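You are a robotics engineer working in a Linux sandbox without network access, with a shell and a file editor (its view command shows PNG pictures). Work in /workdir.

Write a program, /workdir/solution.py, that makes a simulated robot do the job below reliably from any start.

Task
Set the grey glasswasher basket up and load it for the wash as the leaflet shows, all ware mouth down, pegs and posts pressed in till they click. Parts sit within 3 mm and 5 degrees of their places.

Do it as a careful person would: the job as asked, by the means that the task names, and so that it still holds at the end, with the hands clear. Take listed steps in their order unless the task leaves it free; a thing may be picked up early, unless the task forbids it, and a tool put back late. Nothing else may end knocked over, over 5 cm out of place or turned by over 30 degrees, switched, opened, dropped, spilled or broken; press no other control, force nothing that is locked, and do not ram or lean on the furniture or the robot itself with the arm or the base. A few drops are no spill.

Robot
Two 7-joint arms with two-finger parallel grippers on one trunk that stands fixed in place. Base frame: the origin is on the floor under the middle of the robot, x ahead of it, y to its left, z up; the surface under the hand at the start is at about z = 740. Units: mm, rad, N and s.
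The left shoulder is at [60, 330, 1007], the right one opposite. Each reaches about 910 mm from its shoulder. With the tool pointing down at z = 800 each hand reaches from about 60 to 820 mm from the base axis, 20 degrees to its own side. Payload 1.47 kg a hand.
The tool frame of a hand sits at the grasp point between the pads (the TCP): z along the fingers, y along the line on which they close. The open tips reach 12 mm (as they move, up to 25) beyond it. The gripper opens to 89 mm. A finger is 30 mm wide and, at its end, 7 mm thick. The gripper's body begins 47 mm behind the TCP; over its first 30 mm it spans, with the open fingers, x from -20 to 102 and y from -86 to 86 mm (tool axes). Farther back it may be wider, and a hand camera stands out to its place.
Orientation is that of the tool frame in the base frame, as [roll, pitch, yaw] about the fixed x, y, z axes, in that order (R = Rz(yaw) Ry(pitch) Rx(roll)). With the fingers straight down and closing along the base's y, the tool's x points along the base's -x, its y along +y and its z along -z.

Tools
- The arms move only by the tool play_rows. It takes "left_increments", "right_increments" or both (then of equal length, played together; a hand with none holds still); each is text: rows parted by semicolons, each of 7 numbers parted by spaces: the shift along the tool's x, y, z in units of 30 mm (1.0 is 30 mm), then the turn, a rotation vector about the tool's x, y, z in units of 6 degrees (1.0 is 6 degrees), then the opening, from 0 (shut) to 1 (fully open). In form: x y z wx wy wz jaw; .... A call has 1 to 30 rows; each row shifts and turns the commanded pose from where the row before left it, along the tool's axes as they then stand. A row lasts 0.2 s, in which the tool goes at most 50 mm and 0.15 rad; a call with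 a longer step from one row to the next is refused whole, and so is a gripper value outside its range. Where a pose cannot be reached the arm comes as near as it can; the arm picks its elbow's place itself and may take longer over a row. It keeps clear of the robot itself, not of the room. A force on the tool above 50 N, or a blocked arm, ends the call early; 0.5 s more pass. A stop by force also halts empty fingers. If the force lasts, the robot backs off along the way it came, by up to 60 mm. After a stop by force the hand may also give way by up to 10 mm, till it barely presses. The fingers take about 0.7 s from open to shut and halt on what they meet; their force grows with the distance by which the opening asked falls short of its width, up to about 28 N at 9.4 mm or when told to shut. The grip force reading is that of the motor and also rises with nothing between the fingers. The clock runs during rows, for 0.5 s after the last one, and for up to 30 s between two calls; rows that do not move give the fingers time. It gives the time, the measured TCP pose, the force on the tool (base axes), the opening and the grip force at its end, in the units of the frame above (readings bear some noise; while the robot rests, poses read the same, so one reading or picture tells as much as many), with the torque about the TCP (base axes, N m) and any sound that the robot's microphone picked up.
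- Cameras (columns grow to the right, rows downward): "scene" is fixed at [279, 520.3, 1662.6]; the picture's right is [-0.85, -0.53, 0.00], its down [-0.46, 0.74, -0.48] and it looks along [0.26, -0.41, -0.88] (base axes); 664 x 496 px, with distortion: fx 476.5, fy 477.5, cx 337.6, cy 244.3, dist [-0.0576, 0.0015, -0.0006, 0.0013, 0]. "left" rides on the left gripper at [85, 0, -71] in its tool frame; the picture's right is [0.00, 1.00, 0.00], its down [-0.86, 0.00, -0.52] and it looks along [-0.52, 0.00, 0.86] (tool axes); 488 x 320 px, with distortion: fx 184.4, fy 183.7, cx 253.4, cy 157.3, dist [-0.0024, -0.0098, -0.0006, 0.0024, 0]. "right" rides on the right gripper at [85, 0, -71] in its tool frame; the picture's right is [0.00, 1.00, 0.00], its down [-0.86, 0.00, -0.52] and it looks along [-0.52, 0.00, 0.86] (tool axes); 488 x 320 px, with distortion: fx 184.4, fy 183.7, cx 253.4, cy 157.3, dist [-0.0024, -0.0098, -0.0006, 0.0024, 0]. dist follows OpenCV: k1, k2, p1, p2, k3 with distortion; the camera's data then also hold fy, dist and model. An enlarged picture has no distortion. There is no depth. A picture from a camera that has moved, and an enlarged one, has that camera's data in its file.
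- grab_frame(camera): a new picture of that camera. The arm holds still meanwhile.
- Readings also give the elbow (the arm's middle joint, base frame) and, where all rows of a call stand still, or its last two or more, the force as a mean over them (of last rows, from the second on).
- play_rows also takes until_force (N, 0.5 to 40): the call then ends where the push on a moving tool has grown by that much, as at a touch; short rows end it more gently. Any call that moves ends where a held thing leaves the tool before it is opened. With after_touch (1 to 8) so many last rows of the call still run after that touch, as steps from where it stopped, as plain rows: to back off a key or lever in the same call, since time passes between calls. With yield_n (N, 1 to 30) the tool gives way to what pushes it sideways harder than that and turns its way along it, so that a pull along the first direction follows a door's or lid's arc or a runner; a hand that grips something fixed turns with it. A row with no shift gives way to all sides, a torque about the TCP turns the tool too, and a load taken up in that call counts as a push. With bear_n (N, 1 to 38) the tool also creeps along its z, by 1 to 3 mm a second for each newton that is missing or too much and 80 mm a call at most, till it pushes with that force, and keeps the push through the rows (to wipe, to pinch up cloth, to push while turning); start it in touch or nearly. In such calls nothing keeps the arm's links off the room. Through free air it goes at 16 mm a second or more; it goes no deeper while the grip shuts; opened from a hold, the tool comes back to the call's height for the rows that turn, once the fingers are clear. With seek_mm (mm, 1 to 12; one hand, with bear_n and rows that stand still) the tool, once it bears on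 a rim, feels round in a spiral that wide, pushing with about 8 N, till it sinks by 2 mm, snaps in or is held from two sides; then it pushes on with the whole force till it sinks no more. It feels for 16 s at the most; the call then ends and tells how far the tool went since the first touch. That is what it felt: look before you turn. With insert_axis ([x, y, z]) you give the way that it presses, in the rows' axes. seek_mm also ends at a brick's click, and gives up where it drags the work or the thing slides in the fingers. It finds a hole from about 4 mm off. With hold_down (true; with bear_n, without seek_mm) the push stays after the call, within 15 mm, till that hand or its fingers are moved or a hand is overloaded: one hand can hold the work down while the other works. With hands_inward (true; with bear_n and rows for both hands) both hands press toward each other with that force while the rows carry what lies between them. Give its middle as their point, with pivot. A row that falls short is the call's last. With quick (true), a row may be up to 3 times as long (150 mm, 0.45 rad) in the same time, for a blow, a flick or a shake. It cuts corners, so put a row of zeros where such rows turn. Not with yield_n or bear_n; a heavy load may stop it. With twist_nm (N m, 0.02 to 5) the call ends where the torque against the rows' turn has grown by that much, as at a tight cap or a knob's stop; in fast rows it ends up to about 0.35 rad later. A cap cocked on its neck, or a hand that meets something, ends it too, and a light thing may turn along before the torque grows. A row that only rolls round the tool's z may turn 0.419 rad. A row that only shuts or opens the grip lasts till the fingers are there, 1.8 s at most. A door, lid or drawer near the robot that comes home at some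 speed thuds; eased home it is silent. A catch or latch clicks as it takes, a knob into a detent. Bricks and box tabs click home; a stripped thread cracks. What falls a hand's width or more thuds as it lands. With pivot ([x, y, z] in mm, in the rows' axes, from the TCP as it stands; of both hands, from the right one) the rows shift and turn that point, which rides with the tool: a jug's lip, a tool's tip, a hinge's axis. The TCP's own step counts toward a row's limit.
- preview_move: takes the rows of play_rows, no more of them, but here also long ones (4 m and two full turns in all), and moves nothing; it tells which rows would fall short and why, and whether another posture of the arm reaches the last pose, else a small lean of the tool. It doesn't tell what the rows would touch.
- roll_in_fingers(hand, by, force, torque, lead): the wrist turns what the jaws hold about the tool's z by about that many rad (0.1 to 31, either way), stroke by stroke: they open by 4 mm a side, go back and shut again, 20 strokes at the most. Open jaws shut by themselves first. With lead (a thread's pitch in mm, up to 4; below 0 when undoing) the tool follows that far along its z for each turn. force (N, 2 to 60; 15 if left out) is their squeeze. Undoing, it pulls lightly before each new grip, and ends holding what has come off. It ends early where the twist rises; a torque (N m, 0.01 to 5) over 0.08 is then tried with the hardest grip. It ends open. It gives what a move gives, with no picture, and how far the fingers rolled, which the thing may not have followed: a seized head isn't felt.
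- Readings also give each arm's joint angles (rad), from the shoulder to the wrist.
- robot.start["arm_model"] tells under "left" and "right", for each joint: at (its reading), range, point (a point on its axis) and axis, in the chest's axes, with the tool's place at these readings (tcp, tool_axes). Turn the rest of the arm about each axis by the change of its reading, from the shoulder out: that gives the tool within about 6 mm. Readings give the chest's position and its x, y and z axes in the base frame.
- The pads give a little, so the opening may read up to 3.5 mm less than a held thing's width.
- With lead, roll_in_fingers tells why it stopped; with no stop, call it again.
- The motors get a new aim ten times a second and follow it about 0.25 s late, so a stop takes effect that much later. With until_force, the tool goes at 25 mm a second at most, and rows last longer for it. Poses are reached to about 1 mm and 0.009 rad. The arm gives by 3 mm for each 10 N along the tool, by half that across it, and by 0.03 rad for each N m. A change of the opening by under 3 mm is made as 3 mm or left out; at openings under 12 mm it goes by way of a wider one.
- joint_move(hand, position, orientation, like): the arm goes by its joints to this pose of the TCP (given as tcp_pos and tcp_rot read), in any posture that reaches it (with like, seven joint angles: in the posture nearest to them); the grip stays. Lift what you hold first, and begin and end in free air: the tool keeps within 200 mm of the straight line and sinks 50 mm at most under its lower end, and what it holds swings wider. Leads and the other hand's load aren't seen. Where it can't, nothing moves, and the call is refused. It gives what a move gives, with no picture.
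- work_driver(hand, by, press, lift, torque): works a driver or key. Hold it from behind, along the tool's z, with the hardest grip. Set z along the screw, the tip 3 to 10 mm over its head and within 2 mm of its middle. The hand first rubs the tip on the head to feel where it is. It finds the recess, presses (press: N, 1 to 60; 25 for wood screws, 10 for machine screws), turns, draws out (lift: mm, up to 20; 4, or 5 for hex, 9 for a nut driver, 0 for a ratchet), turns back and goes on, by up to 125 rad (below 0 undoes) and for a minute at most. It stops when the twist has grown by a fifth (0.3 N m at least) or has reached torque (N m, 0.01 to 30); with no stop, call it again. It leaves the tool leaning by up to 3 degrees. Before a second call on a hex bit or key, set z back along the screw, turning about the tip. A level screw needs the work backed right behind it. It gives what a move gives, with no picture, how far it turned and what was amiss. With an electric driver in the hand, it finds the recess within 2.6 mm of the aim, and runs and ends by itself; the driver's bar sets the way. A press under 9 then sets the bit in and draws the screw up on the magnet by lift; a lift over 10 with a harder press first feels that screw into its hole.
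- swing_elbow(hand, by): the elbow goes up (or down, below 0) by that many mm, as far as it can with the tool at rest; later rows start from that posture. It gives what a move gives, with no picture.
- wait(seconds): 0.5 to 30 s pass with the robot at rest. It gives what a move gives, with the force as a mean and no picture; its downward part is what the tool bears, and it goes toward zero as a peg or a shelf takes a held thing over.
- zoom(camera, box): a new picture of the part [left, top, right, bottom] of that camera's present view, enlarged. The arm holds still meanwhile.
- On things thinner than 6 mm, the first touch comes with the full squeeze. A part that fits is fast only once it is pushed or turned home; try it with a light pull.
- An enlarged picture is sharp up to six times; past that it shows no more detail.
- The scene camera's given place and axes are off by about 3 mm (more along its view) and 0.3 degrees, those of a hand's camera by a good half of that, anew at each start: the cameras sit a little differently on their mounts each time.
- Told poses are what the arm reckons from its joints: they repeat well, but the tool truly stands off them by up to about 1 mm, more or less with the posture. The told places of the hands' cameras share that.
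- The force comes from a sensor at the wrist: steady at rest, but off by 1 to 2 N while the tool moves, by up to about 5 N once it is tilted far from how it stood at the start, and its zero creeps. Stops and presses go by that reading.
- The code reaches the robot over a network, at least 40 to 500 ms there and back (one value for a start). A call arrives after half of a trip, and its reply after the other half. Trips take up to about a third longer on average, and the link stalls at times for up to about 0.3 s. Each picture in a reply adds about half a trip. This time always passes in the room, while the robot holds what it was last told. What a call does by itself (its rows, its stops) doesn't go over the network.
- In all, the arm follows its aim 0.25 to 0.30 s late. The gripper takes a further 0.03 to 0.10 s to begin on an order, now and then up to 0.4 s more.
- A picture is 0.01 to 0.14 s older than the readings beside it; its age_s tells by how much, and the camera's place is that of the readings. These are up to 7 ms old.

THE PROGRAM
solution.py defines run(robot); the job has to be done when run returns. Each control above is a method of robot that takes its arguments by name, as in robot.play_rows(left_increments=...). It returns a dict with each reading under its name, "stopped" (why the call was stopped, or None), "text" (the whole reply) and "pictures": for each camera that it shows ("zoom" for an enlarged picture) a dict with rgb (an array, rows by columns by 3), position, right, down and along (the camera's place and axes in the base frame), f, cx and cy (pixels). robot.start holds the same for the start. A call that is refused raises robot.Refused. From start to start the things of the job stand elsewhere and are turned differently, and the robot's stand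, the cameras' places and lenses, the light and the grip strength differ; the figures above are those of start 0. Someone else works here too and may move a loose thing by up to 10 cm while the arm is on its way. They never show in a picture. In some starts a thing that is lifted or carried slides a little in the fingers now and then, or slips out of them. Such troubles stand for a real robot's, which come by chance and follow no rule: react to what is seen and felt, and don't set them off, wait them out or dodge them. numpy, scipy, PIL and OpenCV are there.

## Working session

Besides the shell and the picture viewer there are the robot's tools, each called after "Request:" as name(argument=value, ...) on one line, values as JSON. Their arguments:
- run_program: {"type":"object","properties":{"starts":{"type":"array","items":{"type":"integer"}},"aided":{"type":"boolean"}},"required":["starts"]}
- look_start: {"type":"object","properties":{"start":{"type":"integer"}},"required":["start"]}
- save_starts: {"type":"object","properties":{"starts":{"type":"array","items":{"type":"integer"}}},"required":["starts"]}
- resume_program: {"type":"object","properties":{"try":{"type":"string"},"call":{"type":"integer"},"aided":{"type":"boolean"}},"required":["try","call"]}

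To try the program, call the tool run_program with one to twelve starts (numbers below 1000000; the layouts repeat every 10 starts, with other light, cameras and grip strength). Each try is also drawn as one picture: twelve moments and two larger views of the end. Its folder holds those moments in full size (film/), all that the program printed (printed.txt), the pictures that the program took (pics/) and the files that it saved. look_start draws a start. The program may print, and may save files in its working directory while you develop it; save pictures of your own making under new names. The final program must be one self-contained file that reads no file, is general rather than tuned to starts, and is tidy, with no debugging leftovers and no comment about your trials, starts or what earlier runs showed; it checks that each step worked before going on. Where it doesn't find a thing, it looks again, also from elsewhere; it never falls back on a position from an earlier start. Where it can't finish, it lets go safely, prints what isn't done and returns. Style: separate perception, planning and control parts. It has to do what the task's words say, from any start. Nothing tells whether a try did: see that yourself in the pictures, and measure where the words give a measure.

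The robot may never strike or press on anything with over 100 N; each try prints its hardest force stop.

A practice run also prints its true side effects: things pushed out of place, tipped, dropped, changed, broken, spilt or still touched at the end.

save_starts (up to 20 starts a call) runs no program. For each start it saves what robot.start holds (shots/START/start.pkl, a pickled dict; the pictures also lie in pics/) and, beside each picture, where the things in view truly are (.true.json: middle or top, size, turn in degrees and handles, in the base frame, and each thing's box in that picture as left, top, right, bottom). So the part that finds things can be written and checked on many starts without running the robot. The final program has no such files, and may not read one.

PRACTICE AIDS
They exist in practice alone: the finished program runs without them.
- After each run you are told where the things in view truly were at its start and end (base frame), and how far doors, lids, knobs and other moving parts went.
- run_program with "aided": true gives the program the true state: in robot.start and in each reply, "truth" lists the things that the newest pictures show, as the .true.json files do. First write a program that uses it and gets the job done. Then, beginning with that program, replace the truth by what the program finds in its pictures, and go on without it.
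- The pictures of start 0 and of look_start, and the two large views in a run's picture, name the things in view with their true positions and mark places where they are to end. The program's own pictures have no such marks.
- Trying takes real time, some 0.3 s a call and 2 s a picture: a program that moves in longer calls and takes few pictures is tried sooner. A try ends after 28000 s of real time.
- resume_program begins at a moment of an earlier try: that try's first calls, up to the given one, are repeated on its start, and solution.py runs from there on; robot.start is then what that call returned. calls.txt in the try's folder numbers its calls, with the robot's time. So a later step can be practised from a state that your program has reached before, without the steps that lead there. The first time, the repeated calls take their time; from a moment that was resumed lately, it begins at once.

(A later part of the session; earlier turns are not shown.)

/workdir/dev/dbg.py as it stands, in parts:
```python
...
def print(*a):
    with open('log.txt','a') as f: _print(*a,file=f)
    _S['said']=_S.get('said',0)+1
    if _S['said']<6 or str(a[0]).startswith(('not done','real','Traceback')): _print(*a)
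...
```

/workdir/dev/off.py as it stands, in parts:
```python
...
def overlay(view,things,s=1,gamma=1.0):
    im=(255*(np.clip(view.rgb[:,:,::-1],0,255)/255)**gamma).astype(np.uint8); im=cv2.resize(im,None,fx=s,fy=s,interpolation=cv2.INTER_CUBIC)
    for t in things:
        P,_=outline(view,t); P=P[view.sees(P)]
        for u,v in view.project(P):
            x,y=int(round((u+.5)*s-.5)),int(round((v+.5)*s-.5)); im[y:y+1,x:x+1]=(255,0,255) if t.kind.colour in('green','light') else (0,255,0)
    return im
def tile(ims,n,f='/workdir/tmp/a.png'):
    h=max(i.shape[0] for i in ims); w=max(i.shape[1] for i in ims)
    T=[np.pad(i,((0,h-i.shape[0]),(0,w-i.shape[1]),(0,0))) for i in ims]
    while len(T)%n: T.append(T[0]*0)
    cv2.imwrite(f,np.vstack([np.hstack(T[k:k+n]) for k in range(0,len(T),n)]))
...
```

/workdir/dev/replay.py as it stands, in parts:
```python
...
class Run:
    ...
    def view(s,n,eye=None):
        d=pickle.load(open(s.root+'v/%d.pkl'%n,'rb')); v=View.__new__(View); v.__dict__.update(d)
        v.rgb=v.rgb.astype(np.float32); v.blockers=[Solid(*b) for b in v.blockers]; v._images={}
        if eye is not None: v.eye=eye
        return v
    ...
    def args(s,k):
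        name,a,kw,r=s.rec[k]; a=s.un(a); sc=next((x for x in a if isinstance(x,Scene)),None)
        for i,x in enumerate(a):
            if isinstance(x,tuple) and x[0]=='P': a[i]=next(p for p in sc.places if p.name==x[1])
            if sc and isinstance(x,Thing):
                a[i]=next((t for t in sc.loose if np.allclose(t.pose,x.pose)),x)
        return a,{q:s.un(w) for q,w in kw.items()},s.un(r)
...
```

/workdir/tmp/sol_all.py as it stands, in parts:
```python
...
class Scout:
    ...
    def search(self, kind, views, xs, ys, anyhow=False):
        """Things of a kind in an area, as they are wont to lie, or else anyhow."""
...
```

```bash
cd /workdir/runs/025_start41 && (sed -n 311,345p log.txt; sed -n 370,424p log.txt; sed -n 479,516p log.txt) | grep -vE "register|measure_mount|find_round r[0-9]+ (green|red) peg" | cut -c1-250
```

```text
[  741 #339]   INJECT <orange peg [484.9 124.1 833.3] ax[0.   0.01 1.  ] yaw-165.1 s0.96>
orange peg: the orange peg has slipped from the fingers
[  741 #339]  > mend orange peg
[  752 #346]   fit r212 [v101 v102 v103] -> <orange peg [485.6 129.6 794.8] ax[0. 0. 1.] yaw0.2 s0.11>  
[  752 #346]   refit_divider r213 [v101 v102 v103] -> <orange peg [485.6 129.6 794.8] ax[0. 0. 1.] yaw0.2 s0.11>  
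[  752 #346]   measure  orange peg [v101 v102 v103] -> None ERR [1.69 5.41 5.07] 7.6mm 0.0deg s0.11 clicks 2 
orange peg: the orange peg is not in its place
[  752 #346]  > look_round <orange peg [485.6 129.6 794.8] ax[0. 0. 1.] yaw0.2 s0.11>
[  764 #352]   find_round r214 orange peg [v104 v105 v106] [ -5.4 264.6] 8 -> [<orange peg [509.3 271.  764.5] ax[-0.14 -0.99 -0.01] yaw-7.9 s0.42>]  (2s)
[  764 #352]   find_round r215 orange peg [v104 v105 v106] [ -5.4 264.6] 8 -> [<orange peg [462.5  51.2 756.3] ax[ 0.49  0.87 -0.  ] yaw-29.2 s0.79> <orange peg [426.8 177.6 813.3] ax[-0.23  0.96  0.16] yaw12.6 s0.50> <orange peg [448.5 183.8 820.1] 
[  764 #352]  > inspect <orange peg [462.5  51.2 756.3] ax[ 0.49  0.87 -0.  ] yaw-29.2 s0.79>
[  778 #356]   find_round r216 orange peg [v107 v108] [  0.8 120.8] 8 -> []  
[  778 #356]   find_round r217 post [v107 v108] [  0.8 120.8] -> [<post [418.3  36.6 756.9] ax[0.23 0.96 0.18] yaw-13.1 s0.45>]  (15s)
[  778 #356]   fit r218 [v107 v108] -> <orange peg [462.1  51.5 757.1] ax[ 0.47  0.88 -0.04] yaw-28.0 s0.96>  
[  778 #356]   refit_spigot r219 [v107 v108] -> <orange peg [462.1  51.5 757.1] ax[ 0.47  0.88 -0.04] yaw-27.6 s0.95>  
[  778 #356]   laid_flat r220 [v107 v108] -> <orange peg [462.1  51.5 757.1] ax[ 0.47  0.88 -0.04] yaw-27.6 s0.95>  
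[  778 #356]  plan_pick r221 orange peg -> [inf None]  (54s)
[  778 #356]  plan_pick r222 orange peg -> [inf None]  (45s)
[  778 #356]  plan_pick r223 orange peg -> [inf None]  (57s)
[  778 #356]  plan_pick r224 orange peg -> [inf None]  (45s)
orange peg: the orange peg lies where it can't be taken
[  778 #356]  > inspect <orange peg [462.1  51.5 757.1] ax[ 0.47  0.88 -0.04] yaw-27.6 s0.95>
[  815 #360]   find_round r225 orange peg [v109 v110] [  1.16 121.16] 8 -> []  
[  815 #360]   find_round r226 post [v109 v110] [  1.16 121.16] -> []  (2s)
[  815 #360]   fit r227 [v109 v110] -> <orange peg [462.3  51.4 757.2] ax[ 0.48  0.88 -0.01] yaw-28.5 s0.98>  
[  815 #360]   refit_spigot r228 [v109 v110] -> <orange peg [462.3  51.3 757.2] ax[ 0.48  0.88 -0.02] yaw-28.2 s0.98>  
[  815 #360]   laid_flat r229 [v109 v110] -> <orange peg [462.3  51.3 757.2] ax[ 0.48  0.88 -0.02] yaw-28.2 s0.98>  
[  815 #360]  plan_pick r230 orange peg -> [inf None]  (51s)
[  815 #360]  plan_pick r231 orange peg -> [inf None]  (53s)
[  815 #360]  plan_pick r232 orange peg -> [inf None]  (37s)
[  815 #360]  plan_pick r233 orange peg -> [inf None]  (30s)
orange peg: the orange peg lies where it can't be taken
[ 1036 #430]  plan_pick r249 near right post -> [2.05 <G p[ -0.  -19.    7.5] z[0. 1. 0.] w22.0/35.0 c0.15>]  (48s)
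[ 1036 #430]  plan_pick r250 near right post -> [1.98 <G p[ -0.  -19.    7.5] z[0. 1. 0.] w22.0/35.0 c0.15>]  (16s)
[ 1036 #430]  plan_pick r251 near right post -> [4.92 <G p[ -4.2 -24.1   6.1] z[0.17 0.95 0.26] w22.0/35.0 c0.81>]  (20s)
[ 1036 #430]  plan_pick r252 near right post -> [8.96 <G p[ 10.5 -14.6  22.7] z[-0.13  0.99  0.05] w70.9/80.9 c0.90 ROUGH>]  (12s)
[ 1036 #430]  plan_pick r253 near right post -> [inf None]  (29s)
[ 1036 #430]  plan_pick r254 near right post -> [inf None]  (42s)
[ 1036 #430]  > inspect <post [497.4 133.7 771.9] ax[ 0.99  0.05 -0.09] yaw-48.1 s0.66>
[ 1071 #434]   find_round r255 post [v141 v142] [ 75.02 195.02] -> [<post [493.  123.8 734.7] ax[ 0.09 -0.02  1.  ] yaw0.9 s0.58> <post [565.8 119.2 772.8] ax[-0.05  0.04 -1.  ] yaw0.3 s0.46>]  (7s)
[ 1071 #434]   refit_spigot r256 [v141 v142] -> <post [492.9 123.8 734.5] ax[ 0.09 -0.02  0.99] yaw1.9 s0.61>  
[ 1071 #434]   fit r257 [v141 v142] -> <post [506.1 133.9 776.2] ax[ 0.93  0.23 -0.3 ] yaw-3.0 s0.22>  
[ 1071 #434]   refit_spigot r258 [v141 v142] -> <post [506.  133.5 775.6] ax[ 0.89  0.26 -0.37] yaw1.3 s0.15>  
[ 1071 #434]   laid_flat r259 [v141 v142] -> <post [506.  133.5 775.6] ax[ 0.89  0.26 -0.37] yaw1.3 s0.15>  
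[ 1071 #434]  > inspect <red beaker [533.4 351.9 742.5] ax[-0. -0.  1.] yaw-1.1 s0.85>
[ 1079 #438]   steady_fit r260 [v143 v144] -> <red beaker [533.3 350.5 743.4] ax[ 0. -0.  1.] yaw0.4 s0.89>  
[ 1079 #438]   refit_divider r261 [v143 v144] -> <red beaker [533.3 350.5 743.4] ax[ 0. -0.  1.] yaw0.4 s0.89>  
[ 1079 #438]  plan_pick r262 right red beaker -> [7.95 <G p[-1.6 -9.2 74.6] z[ 0.12  0.7  -0.71] w49.6/62.6 c0.17>]  (24s)
[ 1079 #438]  plan_pick r263 right red beaker -> [0.33 <G p[-3.2  5.5 73.9] z[ 0.1  -0.18 -0.98] w49.8/61.8 c0.12>]  (14s)
[ 1079 #438]  > pick <red beaker [533.3 350.5 743.4] ax[ 0. -0.  1.] yaw0.4 s0.89> [v143 v144] <G p[-3.2  5.5 73.9] z[ 0.1  -0.18 -0.98] w49.8/61.8 c0.12> left
[ 1098 #441]   fit r264 [v143 v144 v145] -> <red beaker [533.4 350.5 743.5] ax[ 0. -0.  1.] yaw0.4 s0.87>  
[ 1098 #441]   support r265 [v145] -> 0.87  
[ 1105 #445]   feel  left [  3.15  -5.38 -29.35] 4 -> 29.76 of 30.0 f4 F=[-0.2 -0.7  0.3] q=[ 1.93 -0.42 -2.06  2.3  -0.31  0.58 -0.96] (2s)
[ 1106 #446]   take  left -> True w=49.2 F=[-0.1 -0.6  0.4] (5s)
[ 1108 #447]   feel  left [ 0.  0. 24.] 4 -> 23.70 of 24.0 f20 F=[ 0.3 -0.1 -0.7] q=[ 1.86 -0.36 -1.97  2.29 -0.22  0.64 -1.02] (2s)
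[ 1108 #447]  plan_place r266 right red beaker -> [0.03 <T [618.1 -72.8 821.8] z[ 0.21 -0.   -0.98] x[0.98 0.   0.21]>]  
[ 1108 #447]  > seat left right red beaker <T [618.1 -72.8 821.8] z[ 0.21 -0.   -0.98] x[0.98 0.   0.21]>
[ 1113 #448]     ~ play_rows left hand out of reach, approached as far as the arm can: row 19 (row 19: joint 1 at its end (1 is at the shoulder); short by 13.0 mm and 0.035 rad)
right red beaker: the left hand did not get there
[ 1118 #450]  INJECT <red beaker [540.9 327.8 887.9] ax[ 0.15 -0.    0.99] yaw59.9 s0.87>
right red beaker: the red beaker has slipped from the fingers
[ 1118 #450]  > look_round <red beaker [540.9 327.8 887.9] ax[ 0.15 -0.    0.99] yaw59.9 s0.87>
[ 1128 #457]   find_round r267 red beaker [v146 v147 v148] [[0. 0. 1.]] -> [<red beaker [584.9 238.3 743.9] ax[-0.  0.  1.] yaw-2.2 s0.75> <red beaker [436.4 270.4 744.1] ax[0. 0. 1.] yaw17.1 s0.66>]  
[ 1128 #457]   find_round r268 red beaker [v146 v147 v148] -> []  (4s)
[ 1128 #457]   support r269 [v146 v147 v148] -> 0.15  
[ 1128 #457]   support r270 [v146 v147 v148] -> 0.89  
[ 1128 #457]   support r271 [v146 v147 v148] -> 0.86  
[ 1128 #457]  > inspect <red beaker [584.9 238.3 743.9] ax[-0.  0.  1.] yaw-2.2 s0.89>
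[ 1136 #461]   steady_fit r272 [v149 v150] -> <red beaker [584.3 237.4 743.3] ax[-0.  0.  1.] yaw-4.0 s0.75>  
[ 1136 #461]   refit_divider r273 [v149 v150] -> <red beaker [584.3 237.4 743.3] ax[-0.  0.  1.] yaw-4.0 s0.75>  
[ 1136 #461]  plan_pick r274 right red beaker -> [inf None]  (14s)
[ 1136 #461]  plan_pick r275 right red beaker -> [0.65 <G p[-0.   0.  74.8] z[ 0. -0. -1.] w49.8/61.8 c0.64>]  (7s)
[ 1136 #461]  > pick <red beaker [584.3 237.4 743.3] ax[-0.  0.  1.] yaw-4.0 s0.75> [v149 v150] <G p[-0.   0.  74.8] z[ 0. -0. -1.] w49.8/61.8 c0.64> left
[ 1155 #464]   fit r276 [v149 v150 v151] -> <red beaker [584.3 237.7 743.6] ax[-0.  0.  1.] yaw-4.0 s0.78>  
[ 1155 #464]   support r277 [v151] -> 0.82  
[ 1162 #468]   feel  left [  0.01  -0.01 -30.  ] 4 -> 31.20 of 30.0 f4 F=[ 0.1 -0.4  0.6] q=[ 2.2  -1.37 -1.56  1.87 -1.37  1.52  1.03] (2s)
[ 1164 #469]   take  left -> True w=47.6 F=[ 0.3 -0.5  0.5] (7s)
[ 1166 #470]   feel  left [ 0.  0. 24.] 4 -> 24.00 of 24.0 f20 F=[ 0.2 -0.4 -0.9] q=[ 2.2  -1.34 -1.52  1.86 -1.33  1.54  1.02] (2s)
[ 1166 #470]  plan_place r278 right red beaker -> [0.52 <T [623.7 -72.9 822.3] z[ 0. -0. -1.] x[ 0.91  0.42 -0.  ]>]  
[ 1166 #470]  > seat left right red beaker <T [623.7 -72.9 822.3] z[ 0. -0. -1.] x[ 0.91  0.42 -0.  ]>
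[ 1170 #471]     ~ play_rows left hand out of reach, approached as far as the arm can: row 14 (row 14: joint 1 at its end (1 is at the shoulder); short by 19.0 mm and 0.017 rad)
right red beaker: the left hand did not get there
[ 1174 #472]  plan_place r279 right red beaker -> [0.52 <T [624.  -72.1 822.3] z[-0. -0. -1.] x[ 0.94 -0.34 -0.  ]>]  
[ 1174 #472]  > seat left right red beaker <T [624.  -72.1 822.3] z[-0. -0. -1.] x[ 0.94 -0.34 -0.  ]>
[ 1179 #473]     ~ play_rows left hand out of reach, approached as far as the arm can: row 15 (row 15: joint 1 at its end (1 is at the shoulder); short by 15.0 mm and 0.017 rad)
right red beaker: the left hand did not get there
[ 1184 #474]  plan_place r280 right red beaker -> [0.62 <T [624.4 -71.8 822.3] z[-0. -0. -1.] x[ 0.64 -0.76 -0.  ]>]  
[ 1320 #522]   INJECT <red beaker [616.8  84.1 843.3] ax[-0. -0.  1.] yaw-13.2 s0.87>
left red beaker: the red beaker has slipped from the fingers
[ 1320 #522]  > mend left red beaker
[ 1330 #529]   fit_on_floor r307 [v161 v162 v163] -> <red beaker [624.   76.9 747.8] ax[-0.  0.  1.] yaw0.1 s0.33>  
[ 1330 #529]   measure  left red beaker [v161 v162 v163] -> None ERR [-0.09  1.67  0.03] 1.7mm 0.0deg s0.33 clicks 2 
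left red beaker: the red beaker is not in its place
[ 1330 #529]  > look_round <red beaker [624.   76.9 747.8] ax[-0.  0.  1.] yaw0.1 s0.33>
[ 1341 #535]   find_round r308 red beaker [v164 v165 v166] [-58.13 211.87] [[0. 0. 1.]] 8 -> [<red beaker [636.2 188.3 744.1] ax[-0. -0.  1.] yaw-0.7 s0.84>]  
[ 1341 #535]   find_round r309 red beaker [v164 v165 v166] [-58.13 211.87] 8 -> [<red beaker [633.7 189.6 749.9] ax[ 0.02 -0.01  1.  ] yaw-21.2 s0.47>]  (4s)
[ 1341 #535]   support r310 [v164 v165 v166] -> 0.84  
[ 1341 #535]  > inspect <red beaker [636.2 188.3 744.1] ax[-0. -0.  1.] yaw-0.7 s0.84>
[ 1351 #539]   steady_fit r311 [v167 v168] -> <red beaker [636.7 188.2 743.9] ax[0. 0. 1.] yaw-2.2 s0.92>  
[ 1351 #539]   refit_divider r312 [v167 v168] -> <red beaker [636.7 188.2 743.9] ax[0. 0. 1.] yaw-2.2 s0.92>  
[ 1351 #539]  plan_pick r313 left red beaker -> [1.28 <G p[-10.6  -6.1  78.6] z[ 0.35  0.2  -0.91] w48.7/60.7 c0.99>]  (19s)
[ 1351 #539]  plan_pick r314 left red beaker -> [0.07 <G p[ 0.   0.  74.8] z[ 0. -0. -1.] w49.8/61.8 c0.06>]  (19s)
[ 1351 #539]  > pick <red beaker [636.7 188.2 743.9] ax[0. 0. 1.] yaw-2.2 s0.92> [v167 v168] <G p[ 0.   0.  74.8] z[ 0. -0. -1.] w49.8/61.8 c0.06> left
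[ 1366 #542]   fit r315 [v167 v168 v169] -> <red beaker [636.7 188.1 743.9] ax[0. 0. 1.] yaw-2.1 s0.90>  
[ 1366 #542]   support r316 [v169] -> 0.86  
[ 1372 #545]   feel  left [ -0.01  -0.   -30.  ] 4 -> 29.60 of 30.0 f4 F=[0.4 0.  0.3] q=[ 2.48 -1.24 -1.73  1.59 -1.24  1.42  0.84] (2s)
[ 1374 #546]   take  left -> True w=49.2 F=[0.1 0.2 0.7] (5s)
[ 1375 #547]   feel  left [ 0.  0. 24.] 4 -> 23.90 of 24.0 f20 F=[ 0.4 -0.2 -0.6] q=[ 2.48 -1.21 -1.7   1.57 -1.21  1.46  0.83] (2s)
[ 1375 #547]  plan_place r317 left red beaker -> [0.06 <T [624.5  74.8 822.9] z[ 0.  0. -1.] x[ 0.5  -0.86 -0.  ]>]  
[ 1375 #547]  > seat left left red beaker <T [624.5  74.8 822.9] z[ 0.  0. -1.] x[ 0.5  -0.86 -0.  ]>
[ 1385 #552]   find_in_hand r320 [v170 v171] -> <red beaker [624.4  76.3 835.1] ax[ 0. -0.  1.] yaw-59.6 s0.64>  (5s)
left red beaker: the left hand did not get there
[ 1402 #557]  feel  left [ 0.01 40.   40.  ] 8 5 -> 56.99 of 56.6 f8 F=[ 0.5  0.  -0.5] q=[ 1.61 -1.09 -1.27  1.75 -1.05  1.77  0.34] (2s)
[ 1403 #558]  plan_place r321 left red beaker -> [0.09 <T [625.3  75.8 822.3] z[-0. -0. -1.] x[ 0.7   0.71 -0.  ]>]  
[ 1403 #558]  > seat left left red beaker <T [625.3  75.8 822.3] z[-0. -0. -1.] x[ 0.7   0.71 -0.  ]>
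[ 1411 #563]   find_in_hand r324 [v172 v173] -> <red beaker [624.2  77.9 839.9] ax[ 0.01 -0.    1.  ] yaw45.1 s0.80>  
left red beaker: the left hand did not get there
[ 1424 #568]  feel  left [-0.04 40.   40.  ] 8 5 -> 56.21 of 56.6 f8 F=[ 0.3 -0.2 -0.5] q=[ 1.58 -1.08 -1.28  1.77 -1.03  1.74  0.33] (3s)
```

```bash
cd /workdir/dev && cat ../src/40_kinematics.py; cat > /tmp/a1.py <<'E'
from replay import *
r=Run('025_start41'); a,kw,res=r.args(307)
ims=[overlay(r.view(n),[res] if n<164 else [],1) for n in range(161,167)]
tile(ims,3)
import re,glob
Q={'left':[],'right':[]}
for f in sorted(glob.glob('/workdir/runs/02*/log.txt')):
    for l in open(f):
        g=re.search(r'feel  (\w+) .* f4 F.* q=\[(.*?)\]',l)
        if g:
            q=np.array(g[2].split(),float); Q[g[1]].append(q)
            if q[2]<-0.5 or q[2]>1.4 or abs(q[0])>1.5: print(f[14:25],l[:14],g[1],q)
for k in Q: print(k,len(Q[k]),'\n',np.percentile(Q[k],[0,1,5,50,95,99,100],axis=0))
E
PYTHONPATH=.:$PYTHONPATH python /tmp/a1.py
```

```text
# =============================================================================
# Planning: what the arms reach
# =============================================================================

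class Chain:
    """The joints of one arm, from the model that the robot tells at the start."""

    WRIST_BACK = 247.0     # from the TCP back to the level of the sixth joint
    WRIST_ASIDE = 76.0     # from the tool's axis to the sixth joint
    FOREARM = 270.0        # the straight part of it, back from the sixth joint
    LINK_RADIUS = 60.0
    LONGEST = 628.0        # from the shoulder to the sixth joint, a little short of stretched
    MOST_FOLDED = 2.85     # the elbow's angle
    JOINT_STIFFNESS = np.array([1500, 1500, 1000, 1000, 1000, 800, 800])    # N m to a rad
    TOOL_GIVE = np.array([0.15, 0.15, 0.3])                                 # mm to a N, along the tool's axes

    def __init__(self, start, side):
        model = start["arm_model"][side]
        chest = make_pose(start["chest position"], np.transpose(start["chest axes"]))
        self.zero = np.array(model["at"])
        self.low, self.high = np.transpose(model["range"])
        self.points = carry(chest, model["point"])
        self.axes = unit(np.array(model["axis"]) @ chest[:3, :3].T)
        self.tool = chest @ make_pose(model["tcp"], Rotation.from_matrix(np.transpose(model["tool_axes"])).as_matrix())
        self.shoulder = self.points[0]
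        self.base_sense = np.sign(self.axes[0, 2])

    def frames(self, joints):
        """The tool's pose, and for each joint a point on its axis and the axis."""
        pose, points, axes = np.eye(4), [], []
        for point, axis, angle in zip(self.points, self.axes, joints - self.zero):
            points.append(carry(pose, point))
            axes.append(pose[:3, :3] @ axis)
            spin = turn(axis * angle)
            pose = pose @ make_pose(point - spin @ point, spin)
        return pose @ self.tool, np.array(points), np.array(axes)

    def forward(self, joints):
        """The tool's pose and the Jacobian, whose shifts count in units of 300 mm."""
        pose, points, axes = self.frames(joints)
        return pose, np.vstack([np.cross(axes, pose[:3, 3] - points).T / 300, axes.T])

    def middle_lines(self, joints):
        """The ends of the straight pieces that lead from the shoulder to the wrist."""
        pose, points, axes = self.frames(joints)
        shoulder, elbow, wrist = points[[0, 3, 4]]
        bends = [shoulder, elbow, wrist + self.FOREARM * axes[4] * np.sign(axes[4] @ (elbow - wrist)), wrist,
                 pose[:3, 3] - self.WRIST_BACK * pose[:3, 2]]
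        return list(zip(bends, bends[1:]))

    def link_solids(self, joints):
        return [Solid.link(start, end, self.LINK_RADIUS) for start, end in self.middle_lines(joints)]

    def link_points(self, joints):
        return np.vstack([np.linspace(start, end, 9) for start, end in self.middle_lines(joints)])

    def approach(self, joints, goal, rounds, level_elbow=False):
        """Joint angles nearer to the goal, with no regard to the last joint's range."""
        for _ in range(rounds):
            pose, jacobian = self.forward(joints)
            error = np.r_[(goal[:3, 3] - pose[:3, 3]) / 300, rotvec_of(goal[:3, :3] @ pose[:3, :3].T)]
            if level_elbow:
                jacobian, error = np.vstack([jacobian, np.eye(7)[2]]), np.r_[error, -joints[2]]
            if np.abs(error).max() < 5e-4:
                return joints, True
            step = jacobian.T @ np.linalg.solve(jacobian @ jacobian.T + 2e-4 * np.eye(len(error)), error)
            joints = joints + step * min(1, 0.5 / np.abs(step).max())
            joints[:6] = np.clip(joints[:6], self.low[:6] + 0.03, self.high[:6] - 0.03)
        return joints, False

    def track(self, joints, poses):
        """The joint angles at each of the poses, as the arm goes from one to the next."""
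        for pose in poses:
            joints, _ = self.approach(joints, pose, 3)
            yield joints

    def posture(self, goal):
        """Elbow-up joint angles for a tool pose, or None if it is out of easy reach."""
        if self.slack(goal) < 0:
            return None
        wrist = goal[:3, 3] - self.WRIST_BACK * goal[:3, 2] - self.shoulder
        joints = np.array([self.base_sense * np.arctan2(wrist[1], wrist[0]), 0.3, 0, 1.6, 0, 1.2, 0])
        start = self.forward(joints)[0]
        for pose in blend(start, goal, 0.5, 300):
            joints, _ = self.approach(joints, pose, 2, True)
        joints, reached = self.approach(joints, goal, 15, True)
        joints[6] = (joints[6] + np.pi) % (2 * np.pi) - np.pi
        easy = abs(joints[6]) < self.high[6] - 0.35 and joints[5] > 0.2 and joints[3] < 2.65 and abs(joints[4]) < 2.2
        return joints if reached and easy else None

    def slack(self, tools):
        """Roughly by how much the arm could still stretch at these tool poses."""
        along = tools[..., :3, 2]
        way = self.shoulder - (tools[..., :3, 3] - self.WRIST_BACK * along)
        across = way - along * (way * along).sum(-1, keepdims=True)
        return self.LONGEST - np.linalg.norm(way - self.WRIST_ASIDE * unit(across), axis=-1)

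    def give(self, joints, force):
        """The shift and the turn by which the tool gives way to a force."""
        pose, jacobian = self.forward(joints)
        motion = jacobian @ (0.3 * force @ jacobian[:3] / self.JOINT_STIFFNESS)
        return 300 * motion[:3] + pose[:3, :3] @ (self.TOOL_GIVE * (force @ pose[:3, :3])), motion[3:]

    def winding(self, joints, start, goal):
        """The extra roll (none or a full turn) that keeps the last joint in range on the way."""
        *_, joints = self.track(joints, blend(start, goal, 0.3, 100))
        pose, jacobian = self.forward(joints)
        return -2 * np.pi * np.round(joints[6] / (2 * np.pi)) * np.sign(jacobian[3:, 6] @ pose[:3, 2])


def swing_and_roll(start, goal):
    """Split the turn between two poses into a swing of the tool's z and a roll about it."""
    swing = unit(np.cross(start[:3, 2], goal[:3, 2])) * angle_between(start[:3, 2], goal[:3, 2])
    rest = (turn(swing) @ start[:3, :3]).T @ goal[:3, :3]
    return swing, np.arctan2(rest[1, 0], rest[0, 0])


def blend(start, goal, angle_step, step, extra_roll=0.0, eased=False):
    """Poses from the start (left out) to the goal, no farther apart than the steps."""
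    swing, roll = swing_and_roll(start, goal)
    roll += extra_roll
    way = goal[:3, 3] - start[:3, 3]
    length = max(np.linalg.norm(way) / step, np.hypot(np.linalg.norm(swing), roll) / angle_step, 1e-3)
    strides = np.ones(int(np.ceil(length)))
    if eased and length > 1:
        strides = np.r_[0.35, 0.7, np.ones(int(np.ceil(max(length - 2.1, 0)))), 0.7, 0.35]
    return [make_pose(start[:3, 3] + share * way, turn(share * swing) @ start[:3, :3] @ turn(share * roll * Z))
            for share in np.cumsum(strides) / strides.sum()]


021_start50 [ 1741 #1146]  left [ 0.41  0.39 -0.54  2.06  0.29  0.76 -0.22]
021_start50 [ 1796 #1179]  left [ 0.62  0.06 -0.56  2.47  0.06  0.61  0.05]
021_start51 [  753 #346]   right [ 0.75  0.09 -0.98  2.63  0.26  0.66  1.65]
021_start51 [ 1400 #673]   left [ 0.91  0.05 -0.55  2.48  0.05  0.62  0.11]
021_start52 [  231 #107]   right [ 1.96 -0.79 -1.88  2.15 -0.96  0.97 -0.92]
021_start52 [  292 #134]   right [ 2.64 -0.85 -2.46  1.49 -0.57  1.03  1.88]
021_start52 [  351 #165]   right [ 2.49 -0.72 -2.37  1.76 -0.62  0.92  1.95]
021_start52 [  428 #193]   right [ 1.23 -0.59 -1.7   2.6  -0.61  0.81  1.01]
021_start52 [  472 #215]   right [ 2.46 -1.11 -2.07  1.46 -0.98  1.18  0.42]
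021_start53 [  460 #229]   right [ 0.32  0.38 -0.7   2.29  0.94  0.86  0.74]
021_start53 [  824 #393]   right [-1.87 -0.39  2.48  2.28  0.47  0.62 -0.43]
021_start54 [ 1983 #909]   right [ 0.59  0.5  -0.52  2.01  0.36  0.82  1.43]
021_start55 [ 1757 #891]   right [-2.   -0.41  2.52  2.23  0.43  0.65 -1.27]
021_start56 [  822 #374]   left [-1.31 -0.44  2.27  2.37  0.53  0.45 -1.09]
021_start56 [ 1690 #825]   left [-1.58 -1.15  2.44  1.    0.71  1.2  -0.02]
021_start58 [ 1560 #805]   left [-1.66 -0.47  1.98  2.46 -0.52  0.18 -1.36]
021_start58 [ 1626 #833]   left [-2.02 -0.28  2.32  2.4  -1.05  0.34 -0.96]
021_start58 [ 1685 #861]   left [-1.37 -1.02  1.85  2.37  0.96  0.43  0.73]
021_start58 [ 1749 #890]   left [-1.97 -0.43  2.19  2.2   0.47  0.69 -2.31]
021_start58 [ 1813 #919]   left [-1.91 -0.39  2.11  2.27  0.59  0.6  -2.52]
021_start58 [ 1877 #948]   left [-1.88 -0.53  2.07  2.16  0.6   0.78 -2.4 ]
021_start58 [ 1936 #976]   left [-1.63 -0.91  1.71  2.21  1.2   1.    0.18]
021_start58 [ 1998 #1004]  left [-1.46 -0.81  1.91  2.4   0.59  0.33 -2.2 ]
021_start58 [ 2062 #1034]  left [-1.76 -0.6   1.92  2.21  0.85  0.77 -2.72]
021_start58 [ 2125 #1063]  left [-1.31 -1.48  1.68  2.3   1.35  0.87  0.5 ]
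021_start58 [ 2188 #1093]  left [-1.41 -0.94  1.87  2.37  0.84  0.4  -2.37]
021_start58 [ 2248 #1121]  left [-1.63 -1.11  1.63  2.15  1.28  1.2   0.21]
021_start58 [ 2311 #1150]  left [-1.8  -0.55  1.97  2.21  0.76  0.74 -2.64]
021_start58 [ 2372 #1177]  left [-1.31 -1.5   1.67  2.29  1.34  0.89  0.52]
021_start58 [ 2431 #1205]  left [-1.64 -0.95  1.7   2.17  1.16  1.05  0.27]
021_start58 [ 2493 #1234]  left [-1.46 -0.78  1.92  2.41  0.59  0.29 -2.22]
021_start58 [ 2555 #1263]  left [-1.66 -1.05  1.68  2.12  1.19  1.17  0.39]
025_start40 [ 2429 #1096]  left [ 0.44  0.62 -0.75  1.99  0.58  0.76 -0.66]
025_start41 [  397 #182]   right [ 0.55  1.06 -0.57  1.14  0.58  1.05 -0.07]
025_start41 [  444 #203]   right [ 0.6   0.73 -0.58  1.71  0.54  0.87 -0.25]
025_start41 [ 1105 #445]   left [ 1.93 -0.42 -2.06  2.3  -0.31  0.58 -0.96]
025_start41 [ 1162 #468]   left [ 2.2  -1.37 -1.56  1.87 -1.37  1.52  1.03]
025_start41 [ 1310 #518]   left [ 1.75 -1.29 -1.46  2.44 -1.31  1.42  1.04]
025_start41 [ 1372 #545]   left [ 2.48 -1.24 -1.73  1.59 -1.24  1.42  0.84]
025_start41 [ 1564 #629]   left [ 1.92 -0.97 -1.75  2.04 -1.08  1.17  0.63]
025_start41 [ 1695 #680]   left [ 2.32 -1.02 -1.9   1.7  -1.02  1.23  0.7 ]
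025_start42 [  280 #135]   right [ 0.46  0.63 -0.53  1.77  0.41  0.84  1.29]
025_start42 [  337 #164]   right [ 0.45  0.82 -0.6   1.49  0.52  1.    1.28]
025_start42 [ 2042 #920]   right [-2.77 -1.06  2.39  1.32  1.    0.91 -0.93]
025_start43 [  506 #251]   right [ 2.   -0.52 -2.26  2.19 -0.27  0.85  0.67]
025_start43 [  551 #270]   right [ 2.44 -0.76 -2.23  1.87 -0.8   0.98  0.84]
025_start44 [ 1561 #746]   left [-2.18 -0.19  2.1   2.39  0.27  0.68 -0.26]
025_start44 [ 1618 #778]   left [-2.59 -0.85  2.34  1.5   0.66  1.07 -0.43]
025_start44 [ 1675 #809]   left [-2.25 -0.55  2.28  1.99  0.56  0.85 -0.36]
025_start44 [ 1719 #830]   left [-2.24 -0.55  2.26  2.    0.57  0.86 -0.31]
025_start44 [ 1786 #870]   left [-1.9  -0.24  2.2   2.35  0.3   0.68  0.01]
025_start46 [ 3721 #1365]  left [ 0.38  0.43 -0.55  2.02  0.32  0.77 -0.28]
025_start46 [ 3770 #1387]  left [ 0.73  0.11 -0.7   2.42  0.12  0.64 -0.08]
025_start46 [ 3831 #1418]  left [ 0.84  0.7  -1.09  1.99  0.78  0.95 -0.57]
025_start49 [ 1103 #512]   left [ 0.91 -0.04 -0.96  2.53 -0.04  0.63  0.06]
025_start49 [ 1165 #542]   left [ 0.91  0.42 -0.68  2.05  0.36  0.79 -0.14]
025_start49 [ 1241 #576]   left [ 0.59  0.66 -0.62  1.69  0.46  0.95 -0.23]
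025_start49 [ 1304 #618]   left [ 0.93  0.11 -0.58  2.42  0.11  0.63  0.12]
025_start49 [ 1383 #665]   left [ 0.61  0.73 -0.81  1.72  0.62  0.97 -0.44]
025_start49 [ 1446 #704]   left [ 1.4   0.3  -1.34  2.44  0.47  0.69 -0.41]
025_start49 [ 1488 #726]   left [ 1.46  0.46 -1.41  2.41  0.68  0.77 -0.54]
left 350 
 [[-2.59 -1.5  -2.06  0.96 -1.37  0.18 -2.72]
 [-2.1  -1.27 -1.65  1.04 -1.15  0.34 -2.4 ]
 [-1.46 -0.58 -0.55  1.14 -0.59  0.47 -1.2 ]
 [ 0.14  0.44  0.27  1.92  0.02  0.74  0.11]
 [ 0.89  0.95  1.79  2.46  1.26  1.13  1.64]
 [ 1.93  1.1   2.28  2.58  1.6   1.24  2.35]
 [ 2.48  1.18  2.44  2.64  2.16  1.52  2.67]]
right 305 
 [[-2.77 -1.11 -2.46  0.9  -1.08  0.2  -2.4 ]
 [-0.94 -0.79 -2.22  0.95 -0.87  0.28 -1.9 ]
 [-0.62  0.1  -0.45  1.09 -0.71  0.48 -1.42]
 [-0.15  0.59  0.42  1.87 -0.27  0.83 -0.09]
 [ 0.75  1.06  0.86  2.47  0.98  1.16  1.67]
 [ 2.42  1.14  1.    2.6   1.31  1.34  2.48]
 [ 2.64  1.33  2.52  2.65  2.01  1.42  2.75]]
```

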